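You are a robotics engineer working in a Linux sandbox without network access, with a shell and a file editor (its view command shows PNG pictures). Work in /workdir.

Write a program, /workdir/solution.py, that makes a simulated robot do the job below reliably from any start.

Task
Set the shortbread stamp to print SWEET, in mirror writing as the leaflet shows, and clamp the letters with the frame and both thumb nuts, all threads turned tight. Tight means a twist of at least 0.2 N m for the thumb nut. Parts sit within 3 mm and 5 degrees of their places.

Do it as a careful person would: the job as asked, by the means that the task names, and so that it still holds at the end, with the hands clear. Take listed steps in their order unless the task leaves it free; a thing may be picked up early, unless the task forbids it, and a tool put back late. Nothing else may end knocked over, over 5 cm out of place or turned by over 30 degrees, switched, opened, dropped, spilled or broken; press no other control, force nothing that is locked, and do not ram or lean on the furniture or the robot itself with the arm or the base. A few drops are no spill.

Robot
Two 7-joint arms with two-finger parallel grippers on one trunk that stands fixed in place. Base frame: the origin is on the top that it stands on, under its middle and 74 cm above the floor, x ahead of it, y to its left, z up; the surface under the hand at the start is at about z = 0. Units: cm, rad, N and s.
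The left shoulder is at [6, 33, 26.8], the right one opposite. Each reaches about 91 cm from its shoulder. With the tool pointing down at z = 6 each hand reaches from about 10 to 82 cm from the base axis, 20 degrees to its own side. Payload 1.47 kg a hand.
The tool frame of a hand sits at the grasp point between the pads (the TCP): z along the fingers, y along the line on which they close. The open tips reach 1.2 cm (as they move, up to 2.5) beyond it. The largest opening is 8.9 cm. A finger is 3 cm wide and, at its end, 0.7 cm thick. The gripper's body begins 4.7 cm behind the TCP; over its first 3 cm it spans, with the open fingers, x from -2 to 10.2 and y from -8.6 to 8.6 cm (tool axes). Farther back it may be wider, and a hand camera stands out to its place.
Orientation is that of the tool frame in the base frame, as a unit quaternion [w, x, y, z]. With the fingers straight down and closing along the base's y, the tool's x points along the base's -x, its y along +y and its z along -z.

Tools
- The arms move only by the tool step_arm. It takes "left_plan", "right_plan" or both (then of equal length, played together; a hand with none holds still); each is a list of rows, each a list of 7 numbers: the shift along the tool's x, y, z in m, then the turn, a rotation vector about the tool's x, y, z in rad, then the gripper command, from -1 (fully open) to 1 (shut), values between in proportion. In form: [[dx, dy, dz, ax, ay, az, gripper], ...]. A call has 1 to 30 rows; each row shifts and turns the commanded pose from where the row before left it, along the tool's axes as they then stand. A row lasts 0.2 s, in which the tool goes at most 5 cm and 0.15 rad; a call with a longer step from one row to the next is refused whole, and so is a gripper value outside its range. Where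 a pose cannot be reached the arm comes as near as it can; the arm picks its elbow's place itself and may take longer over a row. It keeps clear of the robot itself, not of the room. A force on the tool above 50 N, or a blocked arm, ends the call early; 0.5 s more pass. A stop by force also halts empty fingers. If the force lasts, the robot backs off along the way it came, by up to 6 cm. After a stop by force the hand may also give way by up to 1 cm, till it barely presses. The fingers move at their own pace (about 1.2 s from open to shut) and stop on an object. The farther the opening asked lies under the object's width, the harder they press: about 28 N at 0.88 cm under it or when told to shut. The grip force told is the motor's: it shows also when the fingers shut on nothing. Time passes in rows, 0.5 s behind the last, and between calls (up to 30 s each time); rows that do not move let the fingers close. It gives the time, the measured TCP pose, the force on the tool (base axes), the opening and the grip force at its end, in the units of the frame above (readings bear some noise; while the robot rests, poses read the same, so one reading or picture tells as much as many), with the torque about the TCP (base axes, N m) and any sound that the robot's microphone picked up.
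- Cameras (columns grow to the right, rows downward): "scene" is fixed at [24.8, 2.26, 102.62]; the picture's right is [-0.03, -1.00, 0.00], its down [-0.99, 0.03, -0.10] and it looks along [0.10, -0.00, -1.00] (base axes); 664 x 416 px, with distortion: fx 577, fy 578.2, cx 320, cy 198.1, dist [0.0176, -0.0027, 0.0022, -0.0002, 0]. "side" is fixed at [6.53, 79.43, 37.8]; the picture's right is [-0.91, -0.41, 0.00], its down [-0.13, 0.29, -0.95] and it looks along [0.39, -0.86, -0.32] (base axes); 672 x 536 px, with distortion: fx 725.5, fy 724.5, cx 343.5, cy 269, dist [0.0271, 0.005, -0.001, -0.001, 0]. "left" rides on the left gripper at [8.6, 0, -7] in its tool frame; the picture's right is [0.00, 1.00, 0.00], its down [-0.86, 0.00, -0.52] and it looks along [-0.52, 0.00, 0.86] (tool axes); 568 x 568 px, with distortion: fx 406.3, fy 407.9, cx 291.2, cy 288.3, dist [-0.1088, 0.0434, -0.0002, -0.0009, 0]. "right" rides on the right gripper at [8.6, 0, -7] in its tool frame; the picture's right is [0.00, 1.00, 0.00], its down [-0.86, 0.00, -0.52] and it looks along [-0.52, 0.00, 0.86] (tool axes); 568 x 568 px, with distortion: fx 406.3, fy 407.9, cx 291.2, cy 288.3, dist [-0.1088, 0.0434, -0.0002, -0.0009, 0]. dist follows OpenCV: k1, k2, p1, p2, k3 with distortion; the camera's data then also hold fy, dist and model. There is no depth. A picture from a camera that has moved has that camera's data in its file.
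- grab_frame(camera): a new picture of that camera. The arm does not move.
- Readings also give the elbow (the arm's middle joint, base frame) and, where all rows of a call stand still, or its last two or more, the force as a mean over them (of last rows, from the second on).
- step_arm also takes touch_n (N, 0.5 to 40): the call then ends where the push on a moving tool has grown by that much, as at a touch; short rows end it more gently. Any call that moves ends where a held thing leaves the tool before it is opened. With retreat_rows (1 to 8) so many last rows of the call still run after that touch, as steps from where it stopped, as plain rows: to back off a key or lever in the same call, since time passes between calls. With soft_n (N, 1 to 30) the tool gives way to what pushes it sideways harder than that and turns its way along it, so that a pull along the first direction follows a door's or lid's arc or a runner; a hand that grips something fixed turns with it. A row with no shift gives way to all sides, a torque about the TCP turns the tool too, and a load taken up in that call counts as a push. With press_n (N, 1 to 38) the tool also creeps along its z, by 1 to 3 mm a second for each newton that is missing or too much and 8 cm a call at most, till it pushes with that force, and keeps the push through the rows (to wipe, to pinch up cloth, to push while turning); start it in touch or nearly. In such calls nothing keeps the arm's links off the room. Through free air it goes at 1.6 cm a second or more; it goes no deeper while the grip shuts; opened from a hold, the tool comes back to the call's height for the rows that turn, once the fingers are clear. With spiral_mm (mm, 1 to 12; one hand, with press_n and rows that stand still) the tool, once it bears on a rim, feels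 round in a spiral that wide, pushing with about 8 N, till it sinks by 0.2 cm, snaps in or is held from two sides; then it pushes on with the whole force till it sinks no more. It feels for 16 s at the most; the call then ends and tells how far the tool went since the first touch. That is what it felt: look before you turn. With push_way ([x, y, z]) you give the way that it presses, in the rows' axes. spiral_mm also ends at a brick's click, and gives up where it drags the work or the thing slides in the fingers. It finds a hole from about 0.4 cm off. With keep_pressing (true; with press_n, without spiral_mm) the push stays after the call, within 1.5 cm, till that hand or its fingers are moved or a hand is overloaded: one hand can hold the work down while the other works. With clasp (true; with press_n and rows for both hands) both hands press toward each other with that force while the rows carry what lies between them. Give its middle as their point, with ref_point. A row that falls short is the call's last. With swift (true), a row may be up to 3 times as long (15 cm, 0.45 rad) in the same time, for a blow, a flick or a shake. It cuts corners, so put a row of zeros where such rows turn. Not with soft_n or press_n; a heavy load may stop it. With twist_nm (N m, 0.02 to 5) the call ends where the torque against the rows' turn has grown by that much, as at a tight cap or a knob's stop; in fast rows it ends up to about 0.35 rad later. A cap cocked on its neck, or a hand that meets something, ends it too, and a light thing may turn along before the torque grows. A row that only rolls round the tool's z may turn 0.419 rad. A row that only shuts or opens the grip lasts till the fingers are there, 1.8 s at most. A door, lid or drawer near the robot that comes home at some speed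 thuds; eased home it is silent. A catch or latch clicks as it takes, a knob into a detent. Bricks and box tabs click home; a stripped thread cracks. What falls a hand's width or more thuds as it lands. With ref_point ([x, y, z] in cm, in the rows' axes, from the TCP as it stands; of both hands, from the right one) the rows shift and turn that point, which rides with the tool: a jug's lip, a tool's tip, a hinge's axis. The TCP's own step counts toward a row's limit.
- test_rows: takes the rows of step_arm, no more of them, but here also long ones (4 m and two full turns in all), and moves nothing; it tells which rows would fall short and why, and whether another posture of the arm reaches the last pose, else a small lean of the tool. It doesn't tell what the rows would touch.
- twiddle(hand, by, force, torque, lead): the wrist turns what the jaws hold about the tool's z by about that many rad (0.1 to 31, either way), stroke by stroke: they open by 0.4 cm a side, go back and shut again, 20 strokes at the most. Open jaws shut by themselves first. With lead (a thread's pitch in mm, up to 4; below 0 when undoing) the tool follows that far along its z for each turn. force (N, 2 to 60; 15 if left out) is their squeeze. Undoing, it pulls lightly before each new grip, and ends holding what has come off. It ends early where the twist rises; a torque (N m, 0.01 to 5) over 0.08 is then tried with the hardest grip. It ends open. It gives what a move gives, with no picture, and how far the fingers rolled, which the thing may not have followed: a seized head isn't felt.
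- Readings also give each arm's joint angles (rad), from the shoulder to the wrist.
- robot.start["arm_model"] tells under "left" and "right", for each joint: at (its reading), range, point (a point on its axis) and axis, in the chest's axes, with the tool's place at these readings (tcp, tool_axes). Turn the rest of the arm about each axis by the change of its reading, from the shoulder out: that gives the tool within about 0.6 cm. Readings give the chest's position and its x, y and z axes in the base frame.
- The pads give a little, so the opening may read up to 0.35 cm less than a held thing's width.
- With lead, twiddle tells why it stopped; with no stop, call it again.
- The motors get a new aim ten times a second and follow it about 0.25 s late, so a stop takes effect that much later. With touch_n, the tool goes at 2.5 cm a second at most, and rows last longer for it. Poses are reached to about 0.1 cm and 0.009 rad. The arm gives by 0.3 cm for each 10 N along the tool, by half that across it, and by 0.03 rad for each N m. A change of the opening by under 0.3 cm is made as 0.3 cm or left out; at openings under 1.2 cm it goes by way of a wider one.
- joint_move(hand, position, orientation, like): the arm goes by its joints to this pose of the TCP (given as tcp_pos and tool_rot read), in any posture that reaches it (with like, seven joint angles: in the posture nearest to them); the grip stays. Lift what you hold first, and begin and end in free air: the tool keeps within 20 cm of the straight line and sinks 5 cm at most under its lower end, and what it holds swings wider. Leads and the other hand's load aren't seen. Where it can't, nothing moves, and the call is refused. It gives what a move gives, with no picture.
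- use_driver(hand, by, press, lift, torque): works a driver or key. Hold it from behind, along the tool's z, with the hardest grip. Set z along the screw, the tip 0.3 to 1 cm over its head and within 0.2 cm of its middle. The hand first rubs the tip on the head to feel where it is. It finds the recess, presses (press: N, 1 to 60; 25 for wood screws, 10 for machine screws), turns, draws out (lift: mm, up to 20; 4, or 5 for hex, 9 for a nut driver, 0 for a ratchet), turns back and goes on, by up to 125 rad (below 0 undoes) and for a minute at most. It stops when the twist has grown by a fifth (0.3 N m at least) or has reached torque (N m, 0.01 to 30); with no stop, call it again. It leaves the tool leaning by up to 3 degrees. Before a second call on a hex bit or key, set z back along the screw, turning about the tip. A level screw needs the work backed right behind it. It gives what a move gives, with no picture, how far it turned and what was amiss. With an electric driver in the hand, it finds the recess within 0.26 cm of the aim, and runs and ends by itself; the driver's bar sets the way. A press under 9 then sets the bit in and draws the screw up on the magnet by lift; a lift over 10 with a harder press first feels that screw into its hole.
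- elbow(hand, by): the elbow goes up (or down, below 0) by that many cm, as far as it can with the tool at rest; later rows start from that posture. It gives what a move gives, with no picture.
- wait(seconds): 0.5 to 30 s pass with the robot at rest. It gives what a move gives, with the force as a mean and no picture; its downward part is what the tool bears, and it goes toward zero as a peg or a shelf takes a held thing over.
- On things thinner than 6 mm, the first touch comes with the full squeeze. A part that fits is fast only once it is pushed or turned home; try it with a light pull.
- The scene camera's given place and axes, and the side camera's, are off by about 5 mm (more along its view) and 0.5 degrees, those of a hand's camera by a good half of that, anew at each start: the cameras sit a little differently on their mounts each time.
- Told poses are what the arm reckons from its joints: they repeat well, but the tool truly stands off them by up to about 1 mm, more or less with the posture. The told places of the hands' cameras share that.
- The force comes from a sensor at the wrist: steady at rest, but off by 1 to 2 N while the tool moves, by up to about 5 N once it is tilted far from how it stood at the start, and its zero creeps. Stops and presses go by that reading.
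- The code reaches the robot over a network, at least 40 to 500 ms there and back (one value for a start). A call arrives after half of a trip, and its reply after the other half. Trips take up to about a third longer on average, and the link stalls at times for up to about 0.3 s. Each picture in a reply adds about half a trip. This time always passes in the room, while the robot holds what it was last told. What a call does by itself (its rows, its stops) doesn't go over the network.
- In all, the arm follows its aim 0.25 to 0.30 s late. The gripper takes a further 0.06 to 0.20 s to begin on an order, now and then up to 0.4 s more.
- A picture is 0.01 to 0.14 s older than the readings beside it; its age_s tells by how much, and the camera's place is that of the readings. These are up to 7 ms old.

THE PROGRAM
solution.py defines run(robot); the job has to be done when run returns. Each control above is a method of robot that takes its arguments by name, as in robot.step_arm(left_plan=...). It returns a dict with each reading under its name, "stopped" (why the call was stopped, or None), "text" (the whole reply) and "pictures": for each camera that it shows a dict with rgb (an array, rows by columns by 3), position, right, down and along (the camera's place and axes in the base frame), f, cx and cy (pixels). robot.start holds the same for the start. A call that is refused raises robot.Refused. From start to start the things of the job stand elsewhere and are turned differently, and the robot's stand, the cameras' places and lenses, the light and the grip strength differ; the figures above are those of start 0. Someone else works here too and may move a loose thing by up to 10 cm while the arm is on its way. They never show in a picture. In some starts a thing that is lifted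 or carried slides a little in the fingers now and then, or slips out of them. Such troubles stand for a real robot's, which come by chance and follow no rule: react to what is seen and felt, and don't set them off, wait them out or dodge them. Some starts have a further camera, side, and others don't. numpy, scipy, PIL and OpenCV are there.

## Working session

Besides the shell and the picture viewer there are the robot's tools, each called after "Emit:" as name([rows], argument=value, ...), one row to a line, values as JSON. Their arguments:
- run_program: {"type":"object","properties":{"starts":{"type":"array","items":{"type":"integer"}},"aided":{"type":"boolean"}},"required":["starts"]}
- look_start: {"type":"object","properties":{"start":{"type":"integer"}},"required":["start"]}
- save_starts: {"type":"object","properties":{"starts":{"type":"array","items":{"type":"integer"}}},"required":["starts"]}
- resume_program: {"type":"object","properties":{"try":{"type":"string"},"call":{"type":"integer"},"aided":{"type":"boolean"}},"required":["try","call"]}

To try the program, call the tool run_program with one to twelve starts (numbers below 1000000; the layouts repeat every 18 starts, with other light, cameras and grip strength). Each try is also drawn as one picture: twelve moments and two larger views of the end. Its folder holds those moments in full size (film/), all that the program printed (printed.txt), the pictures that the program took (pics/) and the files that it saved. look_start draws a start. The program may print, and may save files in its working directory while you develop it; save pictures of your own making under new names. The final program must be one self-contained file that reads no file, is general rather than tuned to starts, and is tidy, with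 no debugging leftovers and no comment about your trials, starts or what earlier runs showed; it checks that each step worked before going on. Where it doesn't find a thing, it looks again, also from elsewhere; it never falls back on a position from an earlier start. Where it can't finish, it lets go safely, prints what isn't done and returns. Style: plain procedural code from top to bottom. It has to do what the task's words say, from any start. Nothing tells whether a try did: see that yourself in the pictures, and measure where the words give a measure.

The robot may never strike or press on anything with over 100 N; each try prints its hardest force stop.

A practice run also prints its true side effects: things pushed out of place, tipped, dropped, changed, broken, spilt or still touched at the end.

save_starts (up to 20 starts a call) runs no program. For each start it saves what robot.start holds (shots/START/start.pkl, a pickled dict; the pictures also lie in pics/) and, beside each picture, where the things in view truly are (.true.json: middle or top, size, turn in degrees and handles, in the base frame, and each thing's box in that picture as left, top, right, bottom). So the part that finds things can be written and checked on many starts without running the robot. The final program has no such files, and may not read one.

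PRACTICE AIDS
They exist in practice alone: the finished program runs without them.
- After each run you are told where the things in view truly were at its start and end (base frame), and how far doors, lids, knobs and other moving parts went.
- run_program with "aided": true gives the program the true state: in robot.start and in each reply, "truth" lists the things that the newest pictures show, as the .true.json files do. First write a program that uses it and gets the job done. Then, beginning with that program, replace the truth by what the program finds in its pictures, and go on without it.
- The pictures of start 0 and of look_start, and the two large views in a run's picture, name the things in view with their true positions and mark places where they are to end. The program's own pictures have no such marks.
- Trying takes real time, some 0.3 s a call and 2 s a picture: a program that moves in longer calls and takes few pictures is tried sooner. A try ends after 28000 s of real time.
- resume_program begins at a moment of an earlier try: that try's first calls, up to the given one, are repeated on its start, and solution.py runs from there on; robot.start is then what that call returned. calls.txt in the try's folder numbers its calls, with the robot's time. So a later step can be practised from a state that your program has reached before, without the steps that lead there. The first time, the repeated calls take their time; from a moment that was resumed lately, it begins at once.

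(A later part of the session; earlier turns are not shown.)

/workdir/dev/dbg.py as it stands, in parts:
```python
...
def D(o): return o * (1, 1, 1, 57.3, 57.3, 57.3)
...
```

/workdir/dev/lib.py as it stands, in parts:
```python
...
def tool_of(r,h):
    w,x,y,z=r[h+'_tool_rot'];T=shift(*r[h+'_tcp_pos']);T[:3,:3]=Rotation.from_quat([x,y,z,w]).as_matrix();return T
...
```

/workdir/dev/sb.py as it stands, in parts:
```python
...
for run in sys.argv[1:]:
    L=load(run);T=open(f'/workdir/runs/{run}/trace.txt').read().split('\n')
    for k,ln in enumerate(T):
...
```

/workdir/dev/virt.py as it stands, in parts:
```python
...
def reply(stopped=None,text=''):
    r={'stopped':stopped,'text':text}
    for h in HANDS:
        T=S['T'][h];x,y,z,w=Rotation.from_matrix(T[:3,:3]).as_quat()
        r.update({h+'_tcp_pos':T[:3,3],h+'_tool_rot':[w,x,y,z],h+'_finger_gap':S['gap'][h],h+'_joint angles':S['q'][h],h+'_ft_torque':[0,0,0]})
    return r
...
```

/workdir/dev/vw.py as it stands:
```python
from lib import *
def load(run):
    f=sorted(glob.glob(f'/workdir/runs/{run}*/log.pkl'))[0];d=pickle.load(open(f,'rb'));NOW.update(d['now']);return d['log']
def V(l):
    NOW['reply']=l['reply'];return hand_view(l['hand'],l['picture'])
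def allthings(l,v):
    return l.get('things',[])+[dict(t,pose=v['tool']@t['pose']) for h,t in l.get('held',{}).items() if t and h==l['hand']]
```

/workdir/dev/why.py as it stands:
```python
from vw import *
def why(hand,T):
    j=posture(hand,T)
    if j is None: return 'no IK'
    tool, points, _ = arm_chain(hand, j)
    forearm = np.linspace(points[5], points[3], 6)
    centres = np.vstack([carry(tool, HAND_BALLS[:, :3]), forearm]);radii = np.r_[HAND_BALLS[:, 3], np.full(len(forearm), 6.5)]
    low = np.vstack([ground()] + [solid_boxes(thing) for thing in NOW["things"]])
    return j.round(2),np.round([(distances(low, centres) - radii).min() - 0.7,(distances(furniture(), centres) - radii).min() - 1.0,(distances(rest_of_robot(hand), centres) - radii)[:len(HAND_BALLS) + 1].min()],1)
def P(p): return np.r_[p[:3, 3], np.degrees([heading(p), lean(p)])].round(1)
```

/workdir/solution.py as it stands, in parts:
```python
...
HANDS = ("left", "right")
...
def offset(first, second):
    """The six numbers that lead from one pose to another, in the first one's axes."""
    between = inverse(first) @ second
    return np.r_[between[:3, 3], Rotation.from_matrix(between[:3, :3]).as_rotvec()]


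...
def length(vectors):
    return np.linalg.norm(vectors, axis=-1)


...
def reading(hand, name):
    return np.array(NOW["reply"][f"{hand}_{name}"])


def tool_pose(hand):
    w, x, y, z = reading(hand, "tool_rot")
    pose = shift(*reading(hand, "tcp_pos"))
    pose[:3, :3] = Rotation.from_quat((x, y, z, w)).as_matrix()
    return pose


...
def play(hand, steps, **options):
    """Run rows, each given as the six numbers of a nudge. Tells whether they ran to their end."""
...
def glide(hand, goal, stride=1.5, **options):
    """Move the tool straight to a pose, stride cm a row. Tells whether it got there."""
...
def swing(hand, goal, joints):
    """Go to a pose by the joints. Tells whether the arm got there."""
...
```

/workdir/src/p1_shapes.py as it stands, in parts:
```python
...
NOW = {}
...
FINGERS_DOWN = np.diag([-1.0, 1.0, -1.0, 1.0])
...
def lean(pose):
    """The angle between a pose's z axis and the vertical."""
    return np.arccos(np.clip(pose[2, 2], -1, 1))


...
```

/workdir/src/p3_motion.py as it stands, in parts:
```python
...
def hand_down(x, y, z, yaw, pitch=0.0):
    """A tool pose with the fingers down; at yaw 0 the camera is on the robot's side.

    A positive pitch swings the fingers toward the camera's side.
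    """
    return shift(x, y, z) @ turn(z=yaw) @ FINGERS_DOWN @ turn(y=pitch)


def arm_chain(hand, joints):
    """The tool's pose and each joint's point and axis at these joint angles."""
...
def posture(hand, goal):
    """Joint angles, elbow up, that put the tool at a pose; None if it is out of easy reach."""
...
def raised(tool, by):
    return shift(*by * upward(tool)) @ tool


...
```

```bash
cd /workdir/dev && python - <<'E'
from why import *
def sag(h,a,b):
    p=np.array([arm_chain(h,j)[0][:3,3] for j in np.linspace(a,b,30)]);return round(min(p[0,2],p[-1,2])-p[:,2].min(),1)
L=load('018_start550');a=posture('left',tool_of(L[29]['reply'],'left'));d=posture('left',hand_down(32,10,22,0))
for g in NOW['barred']['left']: print('refused',sag('left',a,posture('left',g)),sag('left',d,posture('left',raised(g,13))),sag('left',d,posture('left',g)))
for f in sorted(glob.glob(f'/workdir/runs/01[4-8]*/log.pkl')):
    run=f.split('/')[-2];D=pickle.load(open(f,'rb'));L=D['log'];NOW.update(D['now'])
    R=[float(l.split()[0]) for l in open(f.replace('log.pkl','trace.txt')) if 'REFUSED' in l]
    for i,l in enumerate(L):
        h=l['hand'];T=tool_of(l['reply'],h)@FINGERS_DOWN;n=sum(L[i-1]['reply']['clock']<=t<l['reply']['clock'] for t in R)
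        a,b=(np.array(x['reply'][h+'_joint angles']) for x in (L[i-1],l))
        if (lean(T)>.7 and abs(a[6]-b[6])>3) or n: print(run[:3],run[9:],h[0],L[i-1]['hand'][0],a.round(1),b.round(1),'sag',sag(h,a,b),'refusals',n)
E
```

```text
refused 0.8 2.4 0.0
refused 0.3 1.7 0.0
refused 1.4 3.0 0.0
refused 2.0 3.0 0.0
refused 0.1 1.3 0.0
014 6 l l [ 0.7 -0.1  0.   2.8 -0.4  0.4 -1.9] [ 1.   0.6 -0.   1.8 -0.5  1.7  2.8] sag 1.0 refusals 4
014 6 l l [ 0.8 -0.1 -0.   2.6 -0.2  0.7 -0.6] [ 1.   0.6 -0.   1.9 -0.5  1.7  2.8] sag 0.2 refusals 0
016 14 l l [-0.4 -0.1  0.   2.5 -0.1  1.1  2.9] [-0.4  0.3 -0.1  1.4 -0.   1.8  3. ] sag 0.0 refusals 2
016 14 l l [-0.5 -0.1  0.1  2.5 -0.   1.1  3. ] [-0.3  0.   0.3  1.8 -0.2  1.7  2.6] sag 0.0 refusals 2
016 14 l l [ 0.6 -0.4  0.   2.9 -0.3  0.7 -0.8] [ 0.6  0.5 -0.1  2.1 -0.   1.7  3.1] sag 0.0 refusals 0
016 3 l l [-0.2  0.4 -0.   2.1  0.2  0.5  2.5] [-0.1  0.3 -0.   2.3  1.2  1.2 -2.6] sag 2.5 refusals 4
017 550 l l [ 0.5 -0.3  0.   3.  -0.4  0.4 -1.9] [ 0.6  0.7  0.   1.6  0.1  1.9 -3. ] sag 0.0 refusals 106
018 554 l l [ 0.2 -0.4  0.   3.   0.3  0.7  1. ] [-0.1  0.3  0.   2.3  0.4  1.6 -2.9] sag 0.0 refusals 8
018 554 l l [ 0.3  0.  -0.1  2.5  0.3  0.7  1. ] [-0.2  0.2 -0.   2.5  1.2  1.2 -2.7] sag 1.2 refusals 4
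018 557 r r [ 0.8  0.2 -0.   2.2 -0.2  0.8 -0.7] [ 1.   0.8 -0.   1.6 -0.5  1.8  2.7] sag 0.8 refusals 0
018 561 r r [ 1.   0.6  0.   1.7 -0.3  0.8 -1.9] [ 1.1  0.4  0.1  2.1 -2.2  0.6  2.6] sag 0.0 refusals 14
018 573 l l [ 0.6 -0.2  0.   2.8 -0.4  0.5 -1.4] [ 0.8  1.2 -0.1  0.8 -0.2  2.2  2.8] sag 0.0 refusals 0
```

```bash
cd /workdir && grep -n ' 36[2-9]\.' runs/018_start550/calls.txt; cat src/p*.py > solution.py; cat >> solution.py <<'E'

import pickle
def run(robot):
    np.set_printoptions(suppress=True, precision=2, linewidth=200)
    NOW.update(pickle.load(open("/workdir/runs/018_start550/log.pkl","rb"))["now"], robot=robot, reply=robot.start, failures=0)
    NOW["aim"] = {h: tool_pose(h) for h in HANDS}
    h="left"; goal=raised(NOW["barred"][h][0],3); Q=lambda: reading(h,"joint angles")
    glide(h, raised(NOW["aim"][h],5)); home=NOW["aim"][h]; a=Q(); b=posture(h,goal); print(a,b)
    def go(j):
        t=NOW["reply"]["clock"]; r=swing(h,arm_chain(h,j)[0],j); print("  swing",j,r,Q(),round(NOW["reply"]["clock"]-t,1)); return r
    print("whole"); go(b)
    print("quarters"); [go(j) for j in np.linspace(a,b,5)[1:]]
    print("back by rows")
    for first,last in ((Q(),a),(a,b)):
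        path=[NOW["aim"][h]]+[arm_chain(h,j)[0] for j in np.linspace(first,last,50)[1:]]
        steps=[offset(p,q) for p,q in zip(path,path[1:])]
        for i in range(0,49,10): print("  rows",play(h,steps[i:i+10]),Q(),length(offset(tool_pose(h),path[min(i+10,49)])).round(2))
    print("back whole"); go(a)
E
```

```text
158:158 362.5 s step_arm
159:159 364.4 s step_arm
160:160 366.2 s step_arm
161:161 368.0 s step_arm
```

Emit:
resume_program(try="018_start550", call=159, aided=true)

```text
start 550: the program ran to its end; ended at 402 s after 17 calls; force stops 0; side effects: stamp e2 is still touched; picture: runs/019_start550/film.png
truly, at the start (base frame, cm): stamp block middle [39.9, 14.7, 2.8], turned -9.0 degrees; red letter tile middle [48.6, 26.9, 2.2], turned -150.0 degrees; blue letter tile middle [45.2, 46.3, 2.2], turned 14.0 degrees; yellow letter tile middle [30.4, 28.7, 1.4], turned 57.0 degrees; yellow letter tile middle [34.1, 21.1, 0.8], turned 176.0 degrees; green letter tile middle [38.6, 54.7, 1.4], turned 2.0 degrees; letter frame middle [49.5, -1.5, 2.3], turned -90.0 degrees; thumb nut middle [42.4, -4.6, 1.4], turned 116.0 degrees; thumb nut middle [37.3, 4.7, 1.4], turned -110.0 degrees; stamp leaflet middle [62.9, 20.0, 13.3], turned -90.0 degrees; teal work board middle [45.3, 20.0, 1.0], turned -90.0 degrees; orange letter tile middle [40.8, 49.0, 2.2], turned -90.0 degrees; purple letter tile middle [49.3, 43.5, 2.2], turned 0.0 degrees
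truly, at the end (base frame, cm): stamp block middle [42.2, 17.9, 2.8], turned -90.0 degrees; red letter tile middle [42.2, 14.0, 3.8], turned 90.0 degrees; blue letter tile middle [42.2, 15.9, 3.8], turned -91.0 degrees; yellow letter tile middle [30.4, 28.7, 1.4], turned 57.0 degrees; yellow letter tile middle [33.3, 19.9, 9.5], turned -90.0 degrees; green letter tile middle [38.6, 54.7, 1.4], turned 2.0 degrees; letter frame middle [49.5, -1.5, 2.3], turned -90.0 degrees; thumb nut middle [42.4, -4.6, 1.4], turned 116.0 degrees; thumb nut middle [37.3, 4.7, 1.4], turned -110.0 degrees; teal work board middle [45.3, 20.0, 1.0], turned -90.0 degrees; stamp leaflet middle [62.9, 20.0, 13.3], turned -90.0 degrees; purple letter tile middle [49.3, 43.5, 2.2], turned 0.0 degrees; orange letter tile middle [40.8, 49.0, 2.2], turned -90.0 degrees
[ 0.54 -0.52 -0.02  2.91 -0.29  0.65 -1.97] [ 0.93  0.33  0.    2.18 -0.55  1.6   2.78]
whole
  swing [ 0.93  0.33  0.    2.18 -0.55  1.6   2.78] False [ 0.54 -0.52 -0.02  2.91 -0.29  0.65 -1.97] 0.0
quarters
  swing [ 0.64 -0.31 -0.01  2.73 -0.35  0.89 -0.78] True [ 0.62 -0.3  -0.    2.72 -0.35  0.89 -0.79] 2.4
  swing [ 0.73 -0.1  -0.01  2.54 -0.42  1.13  0.41] True [ 0.68 -0.09  0.05  2.54 -0.41  1.13  0.4 ] 2.3
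  swing [ 0.83  0.11 -0.    2.36 -0.49  1.37  1.59] True [ 0.83  0.12 -0.    2.36 -0.49  1.37  1.59] 2.2
  swing [ 0.93  0.33  0.    2.18 -0.55  1.6   2.78] True [ 0.95  0.33 -0.02  2.18 -0.55  1.6   2.78] 2.2
back by rows
  rows True [ 0.81  0.16  0.04  2.33 -0.5   1.41  1.81] 0.03
  rows True [ 0.73 -0.02  0.04  2.48 -0.44  1.22  0.85] 0.06
  rows True [ 0.72 -0.19 -0.04  2.63 -0.39  1.02 -0.12] 0.08
  rows True [ 0.78 -0.37 -0.19  2.77 -0.41  0.84 -1.04] 0.01
  rows True [ 0.84 -0.54 -0.35  2.89 -0.55  0.72 -1.78] 0.09
  rows True [ 0.75 -0.34 -0.15  2.75 -0.39  0.86 -0.96] 0.05
  rows True [ 0.66 -0.17  0.03  2.61 -0.39  1.03 -0.04] 0.13
  rows True [ 0.65  0.    0.12  2.46 -0.45  1.23  0.94] 0.08
  rows True [ 0.73  0.17  0.13  2.31 -0.52  1.44  1.93] 0.07
  rows True [ 0.91  0.33  0.03  2.17 -0.56  1.61  2.78] 0.12
back whole
  swing [ 0.54 -0.52 -0.02  2.91 -0.29  0.65 -1.97] False [ 0.91  0.33  0.03  2.17 -0.56  1.61  2.78] 0.0
```

```bash
cd /workdir; wc src/*.py; cat src/p1_shapes.py src/p2_vision.py
```

```text
  269  1515 10463 src/p1_shapes.py
  351  2183 16671 src/p2_vision.py
  328  1704 13684 src/p3_motion.py
  384  2234 17936 src/p4_finding.py
  307  1917 14317 src/p5_handling.py
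  371  1986 15905 src/p6_job.py
 2010 11539 88976 total
"""Set a shortbread stamp to print SWEET and clamp the letters.

Every part is found by fitting its known shape to the hand cameras' pictures.
The block is laid flat on a free spot, the tiles go into its pockets in the
leaflet's order, the frame goes over them and both thumb nuts are turned tight
while the other hand holds the block.

Lengths are in cm, angles in rad. A pose is a 4 x 4 matrix. A box is the 4 x 4
matrix that maps the cube [-1, 1]^3 onto it. A thing is a dict with its kind
and its pose; a view is a picture with the pose of its camera.
"""
import itertools

import cv2
import numpy as np
from scipy.spatial.transform import Rotation

HANDS = ("left", "right")
OTHER = {"left": "right", "right": "left"}
WORD = "SWEET"

# All that is known about the robot and the things; filled in by run().
NOW = {}


class Setback(Exception):
    """A step did not work out and has to be begun again."""


# ------------------------------------------------------------------ geometry

CUBE = np.array([(*corner, 1.0) for corner in itertools.product((-1, 1), repeat=3)]).T
FINGERS_DOWN = np.diag([-1.0, 1.0, -1.0, 1.0])


def shift(x=0.0, y=0.0, z=0.0):
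    pose = np.eye(4)
    pose[:3, 3] = x, y, z
    return pose


def turn(x=0.0, y=0.0, z=0.0):
    """The pose that turns by the rotation vector (x, y, z)."""
    pose = np.eye(4)
    pose[:3, :3] = cv2.Rodrigues(np.array([x, y, z], float))[0]
    return pose


def nudge(step):
    """The pose of six numbers: a shift and a rotation vector."""
    pose = turn(*step[3:])
    pose[:3, 3] = step[:3]
    return pose


def inverse(pose):
    return np.linalg.inv(pose)


def offset(first, second):
    """The six numbers that lead from one pose to another, in the first one's axes."""
    between = inverse(first) @ second
    return np.r_[between[:3, 3], Rotation.from_matrix(between[:3, :3]).as_rotvec()]


def carry(pose, points):
    return np.asarray(points, float) @ pose[:3, :3].T + pose[:3, 3]


def length(vectors):
    return np.linalg.norm(vectors, axis=-1)


def heading(pose):
    return np.arctan2(pose[1, 0], pose[0, 0])


def lean(pose):
    """The angle between a pose's z axis and the vertical."""
    return np.arccos(np.clip(pose[2, 2], -1, 1))


def levelled(pose):
    return shift(*pose[:3, 3]) @ turn(z=heading(pose))


def wrap(angle):
    return (angle + np.pi) % (2 * np.pi) - np.pi


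def angles(count):
    return np.arange(count) * 2 * np.pi / count


def box(x, y, z):
    """The box that spans these three ranges; a single number stands for plus and minus it."""
    spans = np.array([(-span, span) if np.isscalar(span) else span for span in (x, y, z)], float)
    result = np.diag([*np.abs(spans[:, 1] - spans[:, 0]) / 2, 1.0])
    result[:3, 3] = spans.mean(axis=1)
    return result


def corners(boxes):
    return (boxes @ CUBE)[:, :3].transpose(0, 2, 1)


def in_box_units(boxes, points):
    back = inverse(boxes)
    return points @ back[:, :3, :3].transpose(0, 2, 1) + back[:, None, :3, 3]


def hidden(boxes, eye, points):
    """For each point, whether a box stands between it and the eye."""
    start = in_box_units(boxes, points)
    way = in_box_units(boxes, eye[None]) - start + 1e-9
    low, high = (-1 - start) / way, (1 - start) / way
    enter = np.maximum(np.minimum(low, high).max(axis=2), 0)
    leave = np.minimum(np.maximum(low, high).min(axis=2), 1)
    return ((leave - enter) * length(points - eye) > 0.02).any(axis=0)


def distances(boxes, points):
    """The distance of each point from the nearest box; below zero inside one."""
    half = np.linalg.norm(boxes[:, :3, :3], axis=1)[:, None]
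    beyond = (np.abs(in_box_units(boxes, points)) - 1) * half
    return (length(np.maximum(beyond, 0)) + np.minimum(beyond.max(axis=2), 0)).min(axis=0)


# -------------------------------------------------------------------- shapes
# A tile's and a nut's origin is its middle; that of the block, the frame and
# the board is the middle of the top face. A letter stands upright along y.

BOARD_TOP = 0.8
BLOCK_HEIGHT = 2.4
POCKET_PITCH = 1.95
POCKET_DEPTH = 0.8
STUD_X = 7.8
STUD_HEIGHT = 1.5
THREAD_PITCH = 0.1
FRAME_HEIGHT = 0.5
NUT_RADIUS = 1.2
NUT_HALF = 0.55
TILE_HALF = 1.4
FOOT_TOP = -0.6
BODY_TOP = 1.08

STROKES = {
    "S": [[(-0.5, 0.35), (-0.2, 0.6), (0.2, 0.6), (0.5, 0.33), (0.3, 0.08),
           (-0.3, -0.08), (-0.5, -0.33), (-0.2, -0.6), (0.2, -0.6), (0.5, -0.35)]],
    "W": [[(-0.5, 0.6), (-0.27, -0.6), (0, 0.25), (0.27, -0.6), (0.5, 0.6)]],
    "E": [[(-0.42, 0.6), (0.42, 0.6), (0.42, -0.6), (-0.42, -0.6)], [(0.42, 0), (-0.25, 0)]],
    "T": [[(-0.5, 0.6), (0.5, 0.6)], [(0, 0.6), (0, -0.6)]],
    "A": [[(-0.5, -0.6), (0, 0.6), (0.5, -0.6)], [(-0.3, -0.2), (0.3, -0.2)]],
    "L": [[(0.4, 0.6), (0.4, -0.6), (-0.45, -0.6)]],
}
COLOUR = {"S": "red", "W": "blue", "E": "yellow", "T": "green",
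          "A": "orange", "L": "purple", "nut": "yellow"}


def tile_boxes(letter):
    """A tile's foot, its body and the strokes of its mirrored letter, less their round edges."""
    boxes = [box(0.76, 1.16, (-1.36, FOOT_TOP)), box(0.76, 0.85, (FOOT_TOP, BODY_TOP))]
    for stroke in STROKES[letter]:
        for (x0, y0), (x1, y1) in zip(stroke, stroke[1:]):
            place = shift((x0 + x1) / 2, (y0 + y1) / 2) @ turn(z=np.arctan2(y1 - y0, x1 - x0))
            half = np.hypot(x1 - x0, y1 - y0) / 2 + 0.04
            boxes.append(place @ box(half, 0.1, (BODY_TOP, 1.33)))
    return np.array(boxes)


BOXES = {letter: tile_boxes(letter) for letter in STROKES}
BOXES["nut"] = np.array([turn(z=angle) @ box(1.14, 0.47, NUT_HALF) for angle in angles(8)[:4]])
BOXES["block"] = np.array([box(9.5, 2.5, (-BLOCK_HEIGHT, 0))]
                          + [shift(x) @ box(0.3, 0.3, (0, STUD_HEIGHT)) for x in (-STUD_X, STUD_X)])
BOXES["frame"] = np.array([box(9.5, 2.2, (-FRAME_HEIGHT, 0))])
BOXES["board"] = np.array([box(33, 8, (-BOARD_TOP, 0))]
                          + [shift(x, 4.25) @ box(0.4, 3.2, (0, 1.2)) for x in (15.8, 27.2)])
# The leaflet leans back from the board's far edge on a stand, in front of a wall.
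SHEET = shift(0, 7.8, -BOARD_TOP) @ turn(x=np.pi / 3)
LEAFLET = np.array([SHEET @ box(21, (0, 30.7), (-9, 0))])
DRAWINGS = np.array([SHEET @ box(21, (3.2, 30.7), 0.1)])
WALL = np.array([box(200, (29, 60), 100)])


def finger_reach(gap):
    """How far the finger tips stand beyond the TCP; they swing on 5.5 cm links."""
    return np.sqrt(5.5 ** 2 - (gap / 2 - 0.894) ** 2) - 2.97


def finger_boxes(gap):
    """Tip plate, rib and link of both fingers, in the tool frame."""
    tip, inner = finger_reach(gap), gap / 2
    one = [box(1.6, (inner, inner + 0.7), (tip - 4.1, tip)),
           box(0.9, (inner + 0.7, inner + 1.4), (tip - 4.1, tip - 1.05)),
           box(1.5, (inner + 0.1, inner + 1.9), (tip - 7.5, tip - 4.1)),
           box(1.5, (inner + 1.9, inner + 5.2), (tip - 8.5, tip - 5.3))]
    return np.array(one + [np.diag([1.0, -1, 1, 1]) @ part for part in one])


def line(start, end, count, bright=(0, 0, 0)):
    """Samples of an edge: each row holds a point, the edge's way and its brighter side."""
    start, end = np.array(start, float), np.array(end, float)
    way = (end - start) / length(end - start)
    return np.array([[*(start + share * (end - start)), *way, *bright]
                     for share in (np.arange(count) + 1) / (count + 1)])


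def rim(x, y, z, spacing, at=0.0, bright_outside=0):
    """Samples of a level rectangle with half sides x and y, centred on (at, 0)."""
    sides = []
    for sign in (-1, 1):
        bright = sign * bright_outside
        sides.append(line((at - x, sign * y, z), (at + x, sign * y, z),
                          int(2 * x / spacing), (0, bright, 0)))
        sides.append(line((at + sign * x, -y, z), (at + sign * x, y, z),
                          int(2 * y / spacing), (bright, 0, 0)))
    return np.vstack(sides)


def ring(radius, z, count, at=0.0, bright_outside=0):
    """Samples of a level circle centred on (at, 0)."""
    return np.array([[at + radius * c, radius * s, z, -s, c, 0,
                      bright_outside * c, bright_outside * s, 0]
                     for c, s in zip(np.cos(angles(count)), np.sin(angles(count)))])


def moved_edges(pose, edges):
    return np.hstack([carry(pose, edges[:, :3]),
                      edges[:, 3:6] @ pose[:3, :3].T, edges[:, 6:] @ pose[:3, :3].T])


def tile_edges():
    edges = [rim(0.78, 1.18, -1.38, 0.12), rim(0.78, 0.88, BODY_TOP, 0.12)]
    for x, y in itertools.product((-0.78, 0.78), (-1, 1)):
        edges.append(line((x, 1.18 * y, -1.38), (x, 1.18 * y, FOOT_TOP), 4))
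        edges.append(line((x, 0.88 * y, FOOT_TOP), (x, 0.88 * y, BODY_TOP), 10))
        edges.append(line((x, 1.18 * y, FOOT_TOP), (0, 1.18 * y, FOOT_TOP), 5))
    return np.vstack(edges)


def finger_edges(gap):
    """The straight parts of the fingers' outline as the hand's own camera sees them."""
    tip, edges = finger_reach(gap), []
    for side in (-1, 1):
        pad, back, rib = (side * (gap / 2 + out) for out in (0.015, 0.71, 1.41))
        edges += [line((-1.5, pad, tip - 0.5), (-1.5, pad, tip - 3.5), 24, (0, -side, 0)),
                  line((-1.2, pad, tip - 0.1), (1.2, pad, tip - 0.1), 20, (0, -side, 0)),
                  line((1.58, back, tip - 0.3), (1.58, back, tip - 1.5), 12, (0, side, 0)),
                  line((0.77, rib, tip - 1.4), (0.77, rib, tip - 2.9), 14, (0, side, 0)),
                  line((1.48, pad + side * 0.3, tip - 0.115),
                       (1.48, pad + side * 0.65, tip - 0.115), 8, (1, 0, 1))]
    return np.vstack(edges)


POCKET_X = [(2 - index) * POCKET_PITCH for index in range(len(WORD))]
EDGES = {letter: tile_edges() for letter in STROKES}
EDGES["nut"] = np.vstack([ring(NUT_RADIUS, NUT_HALF, 72), ring(0.31, NUT_HALF, 24, 0, 1)])
EDGES["block"] = np.vstack([rim(9.5, 2.5, 0, 0.3)]
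                           + [rim(0.85, 1.25, 0, 0.2, x, 1) for x in POCKET_X])
EDGES["frame"] = np.vstack([rim(9.5, 2.2, 0, 0.3), rim(4.84, 0.985, 0, 0.2)]
                           + [ring(0.37, 0, 12, x) for x in (-STUD_X, STUD_X)])
EDGES["board"] = rim(33, 8, 0, 0.6)

FRAME_SEAT = shift(z=FRAME_HEIGHT)
# The leaflet's steps: each part with its seat in the block's axes. Seen from
# above, the word runs from right to left.
STEPS = ([(letter, shift(x, 0, TILE_HALF - POCKET_DEPTH)) for letter, x in zip(WORD, POCKET_X)]
         + [("frame", FRAME_SEAT)]
         + [("nut", shift(x, 0, FRAME_HEIGHT + NUT_HALF)) for x in (STUD_X, -STUD_X)])


# ------------------------------------------------------------------ pictures

# Typical (log red/green, log blue/green) of each colour, once the cast is taken out.
CHROMA = {
    "teal": [(-0.38, -0.04)],
    "wood": [(0.25, -0.37), (0.3, -0.45)],
    "grey": [(0.04, -0.04), (0.0, -0.19)],
    "red": [(0.85, -0.12), (1.05, -0.3), (0.7, -0.2)],
    "blue": [(-0.5, 0.4), (-0.2, 0.32), (-0.05, 0.19)],
    "yellow": [(0.26, -0.9), (0.33, -1.25), (0.13, -0.66)],
    "green": [(-0.58, -0.52), (-0.35, -0.68), (-0.19, -0.56), (-0.38, -0.38)],
    "orange": [(0.56, -0.58), (0.68, -0.78)],
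    "purple": [(0.35, 0.55), (0.2, 0.42)],
}


def chroma_of(rgb):
    logs = np.log(cv2.GaussianBlur(rgb.astype(np.float32), (0, 0), 0.7) + 6)
    return logs[..., ::2] - logs[..., 1:2]


def colour_cast(picture):
    """How a camera shifts the colours, judged by the wooden top."""
    away = chroma_of(picture["rgb"])[::3, ::3].reshape(-1, 2) - CHROMA["wood"][0]
    cast = np.zeros(2)
    for radius in (0.2, 0.12, 0.08):
        near = length(away - cast) < radius
        if near.sum() > 300:
            cast = np.median(away[near], axis=0)
    return cast


def told_pose(picture):
    pose = shift(*picture["position"])
    axes = np.array([picture["right"], picture["down"], picture["along"]]).T
    pose[:3, :3] = Rotation.from_matrix(axes).as_matrix()
    return pose


def make_view(picture, pose, cast):
    """A picture with its camera's pose and, per colour, how much each pixel is of it."""
    chroma = chroma_of(picture["rgb"]) - np.float32(cast)
    away = {name: np.min([length(chroma - np.float32(one)) for one in typical], axis=0)
            for name, typical in CHROMA.items()}
    nearest, second = np.sort(list(away.values()), axis=0)[:2]
    masks = {name: np.clip(0.5 + (np.where(own > nearest, nearest, second) - own) / 0.25, 0, 1)
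             for name, own in away.items()}
    return {"pose": pose, "back": inverse(pose), "masks": masks,
            "rgb": cv2.GaussianBlur(picture["rgb"].astype(np.float32), (0, 0), 0.6),
            "focal": np.array([picture["f"], picture.get("fy", picture["f"])]),
            "centre": np.array([picture["cx"], picture["cy"]]),
            "dist": np.array(picture.get("dist", np.zeros(5)), float),
            "size": np.array(nearest.shape[::-1]), "free": np.ones_like(nearest)}


def project(view, points):
    """Pixels of points; those behind or far beside the camera land far outside."""
    local = carry(view["back"], points)
    plane = np.clip(local[..., :2] / np.maximum(local[..., 2:], 0.5), -8, 8)
    x, y = plane[..., 0], plane[..., 1]
    k1, k2, p1, p2, k3 = view["dist"]
    r2 = np.minimum(x * x + y * y, 1.5)
    radial = 1 + r2 * (k1 + r2 * (k2 + r2 * k3))
    bent = np.stack([x * radial + 2 * p1 * x * y + p2 * (r2 + 2 * x * x),
                     y * radial + p1 * (r2 + 2 * y * y) + 2 * p2 * x * y], axis=-1)
    return bent * view["focal"] + view["centre"]


def at_height(view, pixel, z):
    """The point at height z that is seen at this pixel."""
    (fx, fy), (cx, cy) = view["focal"], view["centre"]
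    lens = np.array([[fx, 0, cx], [0, fy, cy], [0, 0, 1]])
    x, y = cv2.undistortPoints(np.array([[pixel]], float), lens, view["dist"]).ravel()
    eye, way = view["pose"][:3, 3], view["pose"][:3, :3] @ (x, y, 1)
    return eye + way * (z - eye[2]) / min(way[2], -0.05)


def read(image, pixels, how=cv2.INTER_LINEAR):
    """An image's values at a list or a grid of pixels; zero outside it."""
    grid = np.float32(pixels if pixels.ndim == 3 else pixels[None])
    values = cv2.remap(image, grid, None, how)
    return values if pixels.ndim == 3 else values[0]


def paint(canvas, solids, value):
    """Fill the convex outline of each group of pixels."""
    for pixels in np.int32(np.round(np.asarray(solids) * 16)):
        cv2.fillConvexPoly(canvas, cv2.convexHull(pixels), value, cv2.LINE_8, 4)


def covered(view, boxes, grow):
    """The mask of these boxes in a view, grown by so many pixels."""
    canvas = np.zeros(view["free"].shape, np.uint8)
    paint(canvas, project(view, corners(boxes)), 1)
    return np.float32(cv2.dilate(canvas, np.ones((2 * grow + 1, 2 * grow + 1), np.uint8)))


# ----------------------------------------------------- fitting shapes by edges

def find_edges(view, edges, pose, blockers, reach):
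    """Look for each visible edge sample within reach pixels to either side.

    Gives how far off each is found, whether it is found at all, and how its
    pixel moves with the six numbers of a nudge of the pose.
    """
    points = carry(pose, edges[:, :3])
    pixels = project(view, points)
    seen = (read(view["free"], pixels) > 0.99) & ((pixels > 5) & (pixels < view["size"] - 6)).all(1)
    if len(blockers):
        seen &= ~hidden(blockers, view["pose"][:3, 3], points)
    if not seen.any():
        return np.zeros(0), np.zeros(0, bool), np.zeros((0, 6))
    edges, points, pixels = edges[seen], points[seen], pixels[seen]
    slope = (project(view, points[:, None] + 0.01 * pose[:3, :3].T) - pixels[:, None]) / 0.01
    along = np.einsum("na,nap->np", edges[:, 3:6], slope)
    along /= length(along)[:, None] + 1e-9
    across = along[:, ::-1] * (-1, 1)
    pull = np.einsum("nap,np->na", slope, across)

    steps = np.arange(-reach - 1, reach + 1.1, 0.5)
    path = pixels[:, None] + steps[:, None] * across[:, None]
    profile = sum(read(view["rgb"], np.clip(path + side * along[:, None], 2, view["size"] - 3),
                       cv2.INTER_CUBIC) for side in (-1, 0, 1)) / 3
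    change = profile[:, 2:] - profile[:, :-2]
    brighter = np.sign((pull * edges[:, 6:]).sum(axis=1))[:, None]
    strength = length(change)
    before, here, after = strength[:, :-2], strength[:, 1:-1], strength[:, 2:]
    peak = (here >= before) & (here >= after) & (change[:, 1:-1].sum(axis=2) * brighter >= 0)
    merit = peak * np.minimum(here, 25) * np.exp(-0.5 * (steps[2:-2] / reach) ** 2)
    best = np.arange(len(merit)), merit.argmax(axis=1)
    fine = (before - after)[best] / (2 * (before - 2 * here + after)[best] - 1e-6)
    miss = steps[2:-2][best[1]] + 0.5 * np.clip(fine, -1, 1)
    found = peak[best] & (here[best] > 3.5)
    return miss, found, np.hstack([pull, np.cross(edges[:, :3], pull)])


def fit_edges(views, edges, own_boxes, pose, slack, reaches, blockers=()):
    """Move a pose until its edges lie on those in the pictures.

    slack tells how far it may be off in each of its six numbers. Gives the pose,
    the share of the visible edge samples that fit, and how many those are.
    """
    start = pose
    for reach in reaches:
        solids = np.array([*(pose @ part for part in own_boxes), *blockers])
        results = [find_edges(view, edges, pose, solids, reach) for view in views]
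        miss, found, jacobian = (np.concatenate(part) for part in zip(*results))
        prior = np.diag((reach / 2 / np.array(slack)) ** 2)
        step, gone = np.zeros(6), offset(start, pose)
        for width in (1.0, 0.6, 0.4, 0.25, 0.25):
            weight = found / (1 + ((miss - jacobian @ step) / (width * reach)) ** 2) ** 2
            step = np.linalg.solve(jacobian.T * weight @ jacobian + prior,
                                   jacobian.T @ (weight * miss) - prior @ gone)
        pose = pose @ nudge(step)
    good = int((found & (np.abs(miss - jacobian @ step) < 0.9)).sum())
    return pose, good / max(len(miss), 1), good


def calibrate(picture, told, gap):
    """The true pose of a hand's camera in the tool frame, from where it sees the fingers."""
    view = make_view(picture, np.eye(4), (0, 0))
    edges = moved_edges(inverse(told), finger_edges(gap))
    slack = (0.5, 0.5, 0.5, 0.005, 0.005, 0.005)
    aside, fits = np.linspace(-1.05, 1.05, 7), []
    for start in sorted(itertools.product(aside, aside, (-1, 0, 1)), key=length):
        fits.append(fit_edges([view], edges, (), shift(*start), slack, (16, 8, 4, 2, 2)))
        pose, share, _ = max(fits, key=lambda fit: fit[2])
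        if len(fits) >= 9 and share > 0.93:
            break
    return told @ inverse(pose), share


# -------------------------------------------- fitting tiles and nuts by colour

NUT_RINGS = np.array([ring(radius, z, 16)[:, :3] for radius, z in
                      ((NUT_RADIUS, NUT_HALF), (0.31, NUT_HALF), (NUT_RADIUS + 0.02, -NUT_HALF))])
# The ways in which a tile can rest on a level top: upright, on its four sides, on its letter.
RESTS = [np.eye(4), turn(y=np.pi / 2), turn(y=-np.pi / 2),
         turn(x=1.75), turn(x=-1.75), turn(x=np.pi)]
ANY_WAY = np.eye(6)
ON_THE_LEVEL = ANY_WAY[[0, 1, 5]]
LAYERS = (255 * np.eye(4)).tolist()


def over(plate, point, margin=0.0):
    """Whether a point lies within the outline of the block or the frame."""
    return (np.abs(carry(inverse(plate["pose"]), point)[:2]) < np.add((9.5, 2.5), margin)).all()


def cut_out(view, colour, point, others):
    """The part of a view around a point: its tones, its mask of a colour, and which pixels count.

    Pixels that the fingers or other things may cover do not.
    """
    scale = view["focal"][0] / max(carry(view["back"], point)[2], 5.0)
    pitch = max(1.0, scale / 16)
    side = int(5.6 * scale / pitch)
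    origin = project(view, point) - pitch * side / 2
    grid = origin + pitch * np.stack(np.meshgrid(np.arange(side), np.arange(side)), axis=-1)
    mask = read(view["masks"][colour], grid)
    tones = np.log(read(view["rgb"], grid).mean(axis=2) + 10)
    patch = {"view": view, "origin": origin, "pitch": pitch, "mask": mask, "tones": tones,
             "counts": read(view["free"], grid), "sunk to": -np.inf}
    for other in others:
        if other["kind"] in COLOUR:
            if length(other["pose"][:3, 3] - point) > 8:
                continue
            cover = draw(patch, other["kind"], other["pose"]).sum(axis=2).clip(0, 1)
        elif over(other, point):
            if other["kind"] == "block" or "seat" in other:
                patch["sunk to"] = max(patch["sunk to"], other["pose"][2, 3])
            continue
        else:
            cover = read(covered(view, other["pose"] @ BOXES[other["kind"]], 0), grid)
        cover = cv2.dilate(cover, np.ones((3, 3)))
        patch["counts"] *= 1 - (cover if COLOUR.get(other["kind"]) == colour else cover * (1 - mask))
    return patch


def draw(patch, kind, pose):
    """A thing as a patch would show it, in four layers.

    Three hold its coloured faces, by their direction. The last holds what may be
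    of any colour: a tile's letter, or a nut's shiny side.
    """
    view, side = patch["view"], len(patch["mask"])
    canvas = np.zeros((4 * side, 4 * side, 4), np.uint8)
    eye = carry(inverse(pose), view["pose"][:3, 3])
    if kind == "nut":
        points = carry(pose, NUT_RINGS * (1, 1, np.sign(eye[2])))
    else:
        points = corners(pose @ BOXES[kind])
    points[..., 2] = np.maximum(points[..., 2], patch["sunk to"])
    solids = (project(view, points) - patch["origin"]) / patch["pitch"] * 4 + 1.5
    if kind == "nut":
        shapes = [(np.vstack(solids[::2]), 3), (solids[0], 2), (solids[1], 0)]
    else:
        shapes = [(solid[CUBE[axis] * (eye[axis] + 1e-9) > 0], axis)
                  for solid in solids[:2] for axis in np.argsort(np.abs(eye))]
        shapes += [(stroke, 3) for stroke in solids[2:]]
        if eye[2] < 0:
            shapes = shapes[6:] + shapes[3:6] + shapes[:3]
    for pixels, layer in shapes:
        paint(canvas, [pixels], LAYERS[layer])
    return np.float32(cv2.resize(canvas, (side, side), interpolation=cv2.INTER_AREA)) / 255


def compare(patch, kind, pose):
    """Per pixel: how the drawn outline misses the colour, and how the tones vary within a face."""
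    layers = cv2.GaussianBlur(draw(patch, kind, pose), (0, 0), 0.8)
    whole = layers.sum(axis=2)
    near = cv2.dilate(whole, np.ones((7, 7))) * patch["counts"]
    outline = (whole - layers[..., 3] - patch["mask"] * (1 - layers[..., 3])) * near
    # Blur lets a colour's mask grow or shrink a little all round.
    border = 4 * whole * (1 - whole) * near
    outline -= border * np.clip((border * outline).sum() / ((border ** 2).sum() + 1), -0.4, 0.3)
    inside = patch["counts"] * np.clip(5 * whole - 4, 0, 1)
    faces, tones = (layers * inside[..., None]).reshape(-1, 4), (patch["tones"] * inside).ravel()
    even = faces @ np.linalg.solve(faces.T @ faces + 0.01 * np.eye(4), faces.T @ tones)
    shading = 1.5 * (even - tones).reshape(inside.shape)
    return np.dstack([outline, shading]), (whole * patch["counts"]).sum()


def differences(patches, kind, pose, blur):
    return np.concatenate([cv2.GaussianBlur(compare(patch, kind, pose)[0], (0, 0), blur).ravel()
                           for patch in patches])


def misfit(patches, kind, pose):
    """How badly a thing at this pose explains the patches: 0 is perfect, 1 not at all."""
    errors, areas = zip(*(compare(patch, kind, pose) for patch in patches))
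    return (1 + sum((error ** 2).sum() for error in errors)) / (1 + sum(areas))


def fit_colour(patches, kind, pose, ways, blurs=(1.5, 1.5, 1.0, 1.0, 0.5)):
    """Move a pose until the drawn thing matches the patches.

    ways lists the shifts and turns that are allowed, each as six numbers in base axes.
    """
    for blur in blurs:
        probes = 0.04 * np.hstack([ways[:, :3] @ pose[:3, :3], ways[:, 3:] @ pose[:3, :3]])
        error = differences(patches, kind, pose, blur)
        jacobian = np.array([differences(patches, kind, pose @ nudge(probe), blur)
                             - differences(patches, kind, pose @ nudge(-probe), blur)
                             for probe in probes]).T / 2
        step = np.linalg.solve(jacobian.T @ jacobian + 0.03 * np.eye(len(ways)), -jacobian.T @ error)
        pose = pose @ nudge(step @ probes)
    return pose


def underside(kind, pose):
    """The height of a thing's lowest point."""
    return corners(pose @ BOXES[kind])[..., 2].min()


def guesses(patch, kind, point, floors):
    """Poses in which the thing may rest near a point, each slid onto the patch's colour."""
    if kind == "nut":
        tilts = (np.pi / 2, 0.4) if len(floors) > 1 else (np.pi / 2,)
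        attitudes = [np.eye(4)] + [turn(z=angle) @ turn(x=tilt) for angle in angles(8) for tilt in tilts]
    else:
        attitudes = [turn(z=angle) @ rest for rest in RESTS for angle in angles(20)]
    view, margin = patch["view"], len(patch["mask"]) // 5
    seen = np.pad((2 * patch["mask"] - 1) * patch["counts"], margin)
    poses = []
    for attitude in attitudes:
        height = -underside(kind, attitude)
        pose = shift(*at_height(view, project(view, point), floors[0] + height)) @ attitude
        match = cv2.matchTemplate(seen, draw(patch, kind, pose)[..., :3].sum(axis=2), cv2.TM_CCORR)
        slide = np.array(cv2.minMaxLoc(cv2.GaussianBlur(match, (0, 0), 1.5))[3]) - margin
        pixel = project(view, point) + slide * patch["pitch"]
        poses += [shift(*at_height(view, pixel, floor + height)) @ attitude for floor in floors]
    return poses


def doubt(fit):
    """A fit's misfit, and more for a tilted nut, whose shiny side fits nearly anything."""
    return fit["misfit"] + 0.08 * lean(fit["pose"]) * (fit["kind"] == "nut")


def identify(views, colour, point, floors, others, hints=()):
    """The tile or nut of this colour near a point, resting about at one of these heights.

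    hints are things that it may well be.
    """
    patches = [cut_out(view, colour, point, others) for view in views]
    ways = ANY_WAY if len(views) > 1 else ON_THE_LEVEL
    fits = []
    for kind in (kind for kind in COLOUR if COLOUR[kind] == colour):
        starts = []
        for pose in sorted(guesses(patches[0], kind, point, floors),
                           key=lambda pose: misfit(patches, kind, pose)):
            if all(length(offset(pose, other)[3:]) > 0.35 for other in starts):
                starts.append(pose)
            if len(starts) == (3 if kind == "nut" else 8):
                break
        for pose in starts + [hint["pose"] for hint in hints if hint["kind"] == kind]:
            pose = fit_colour(patches, kind, pose, ways)
            if kind == "nut":
                twins = [pose if pose[2, 2] > 0 else pose @ turn(x=np.pi)]
            else:
                twins = [pose, pose @ turn(z=np.pi)]
            fits += [{"kind": kind, "pose": twin, "misfit": misfit(patches, kind, twin)}
                     for twin in twins]
    fits.sort(key=doubt)
    for fit in fits[:3]:
        fit["pose"] = fit_colour(patches, fit["kind"], fit["pose"], ways, (1.0, 0.5, 0.5))
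        fit["misfit"] = misfit(patches, fit["kind"], fit["pose"])
    return min(fits[:3], key=doubt)
```

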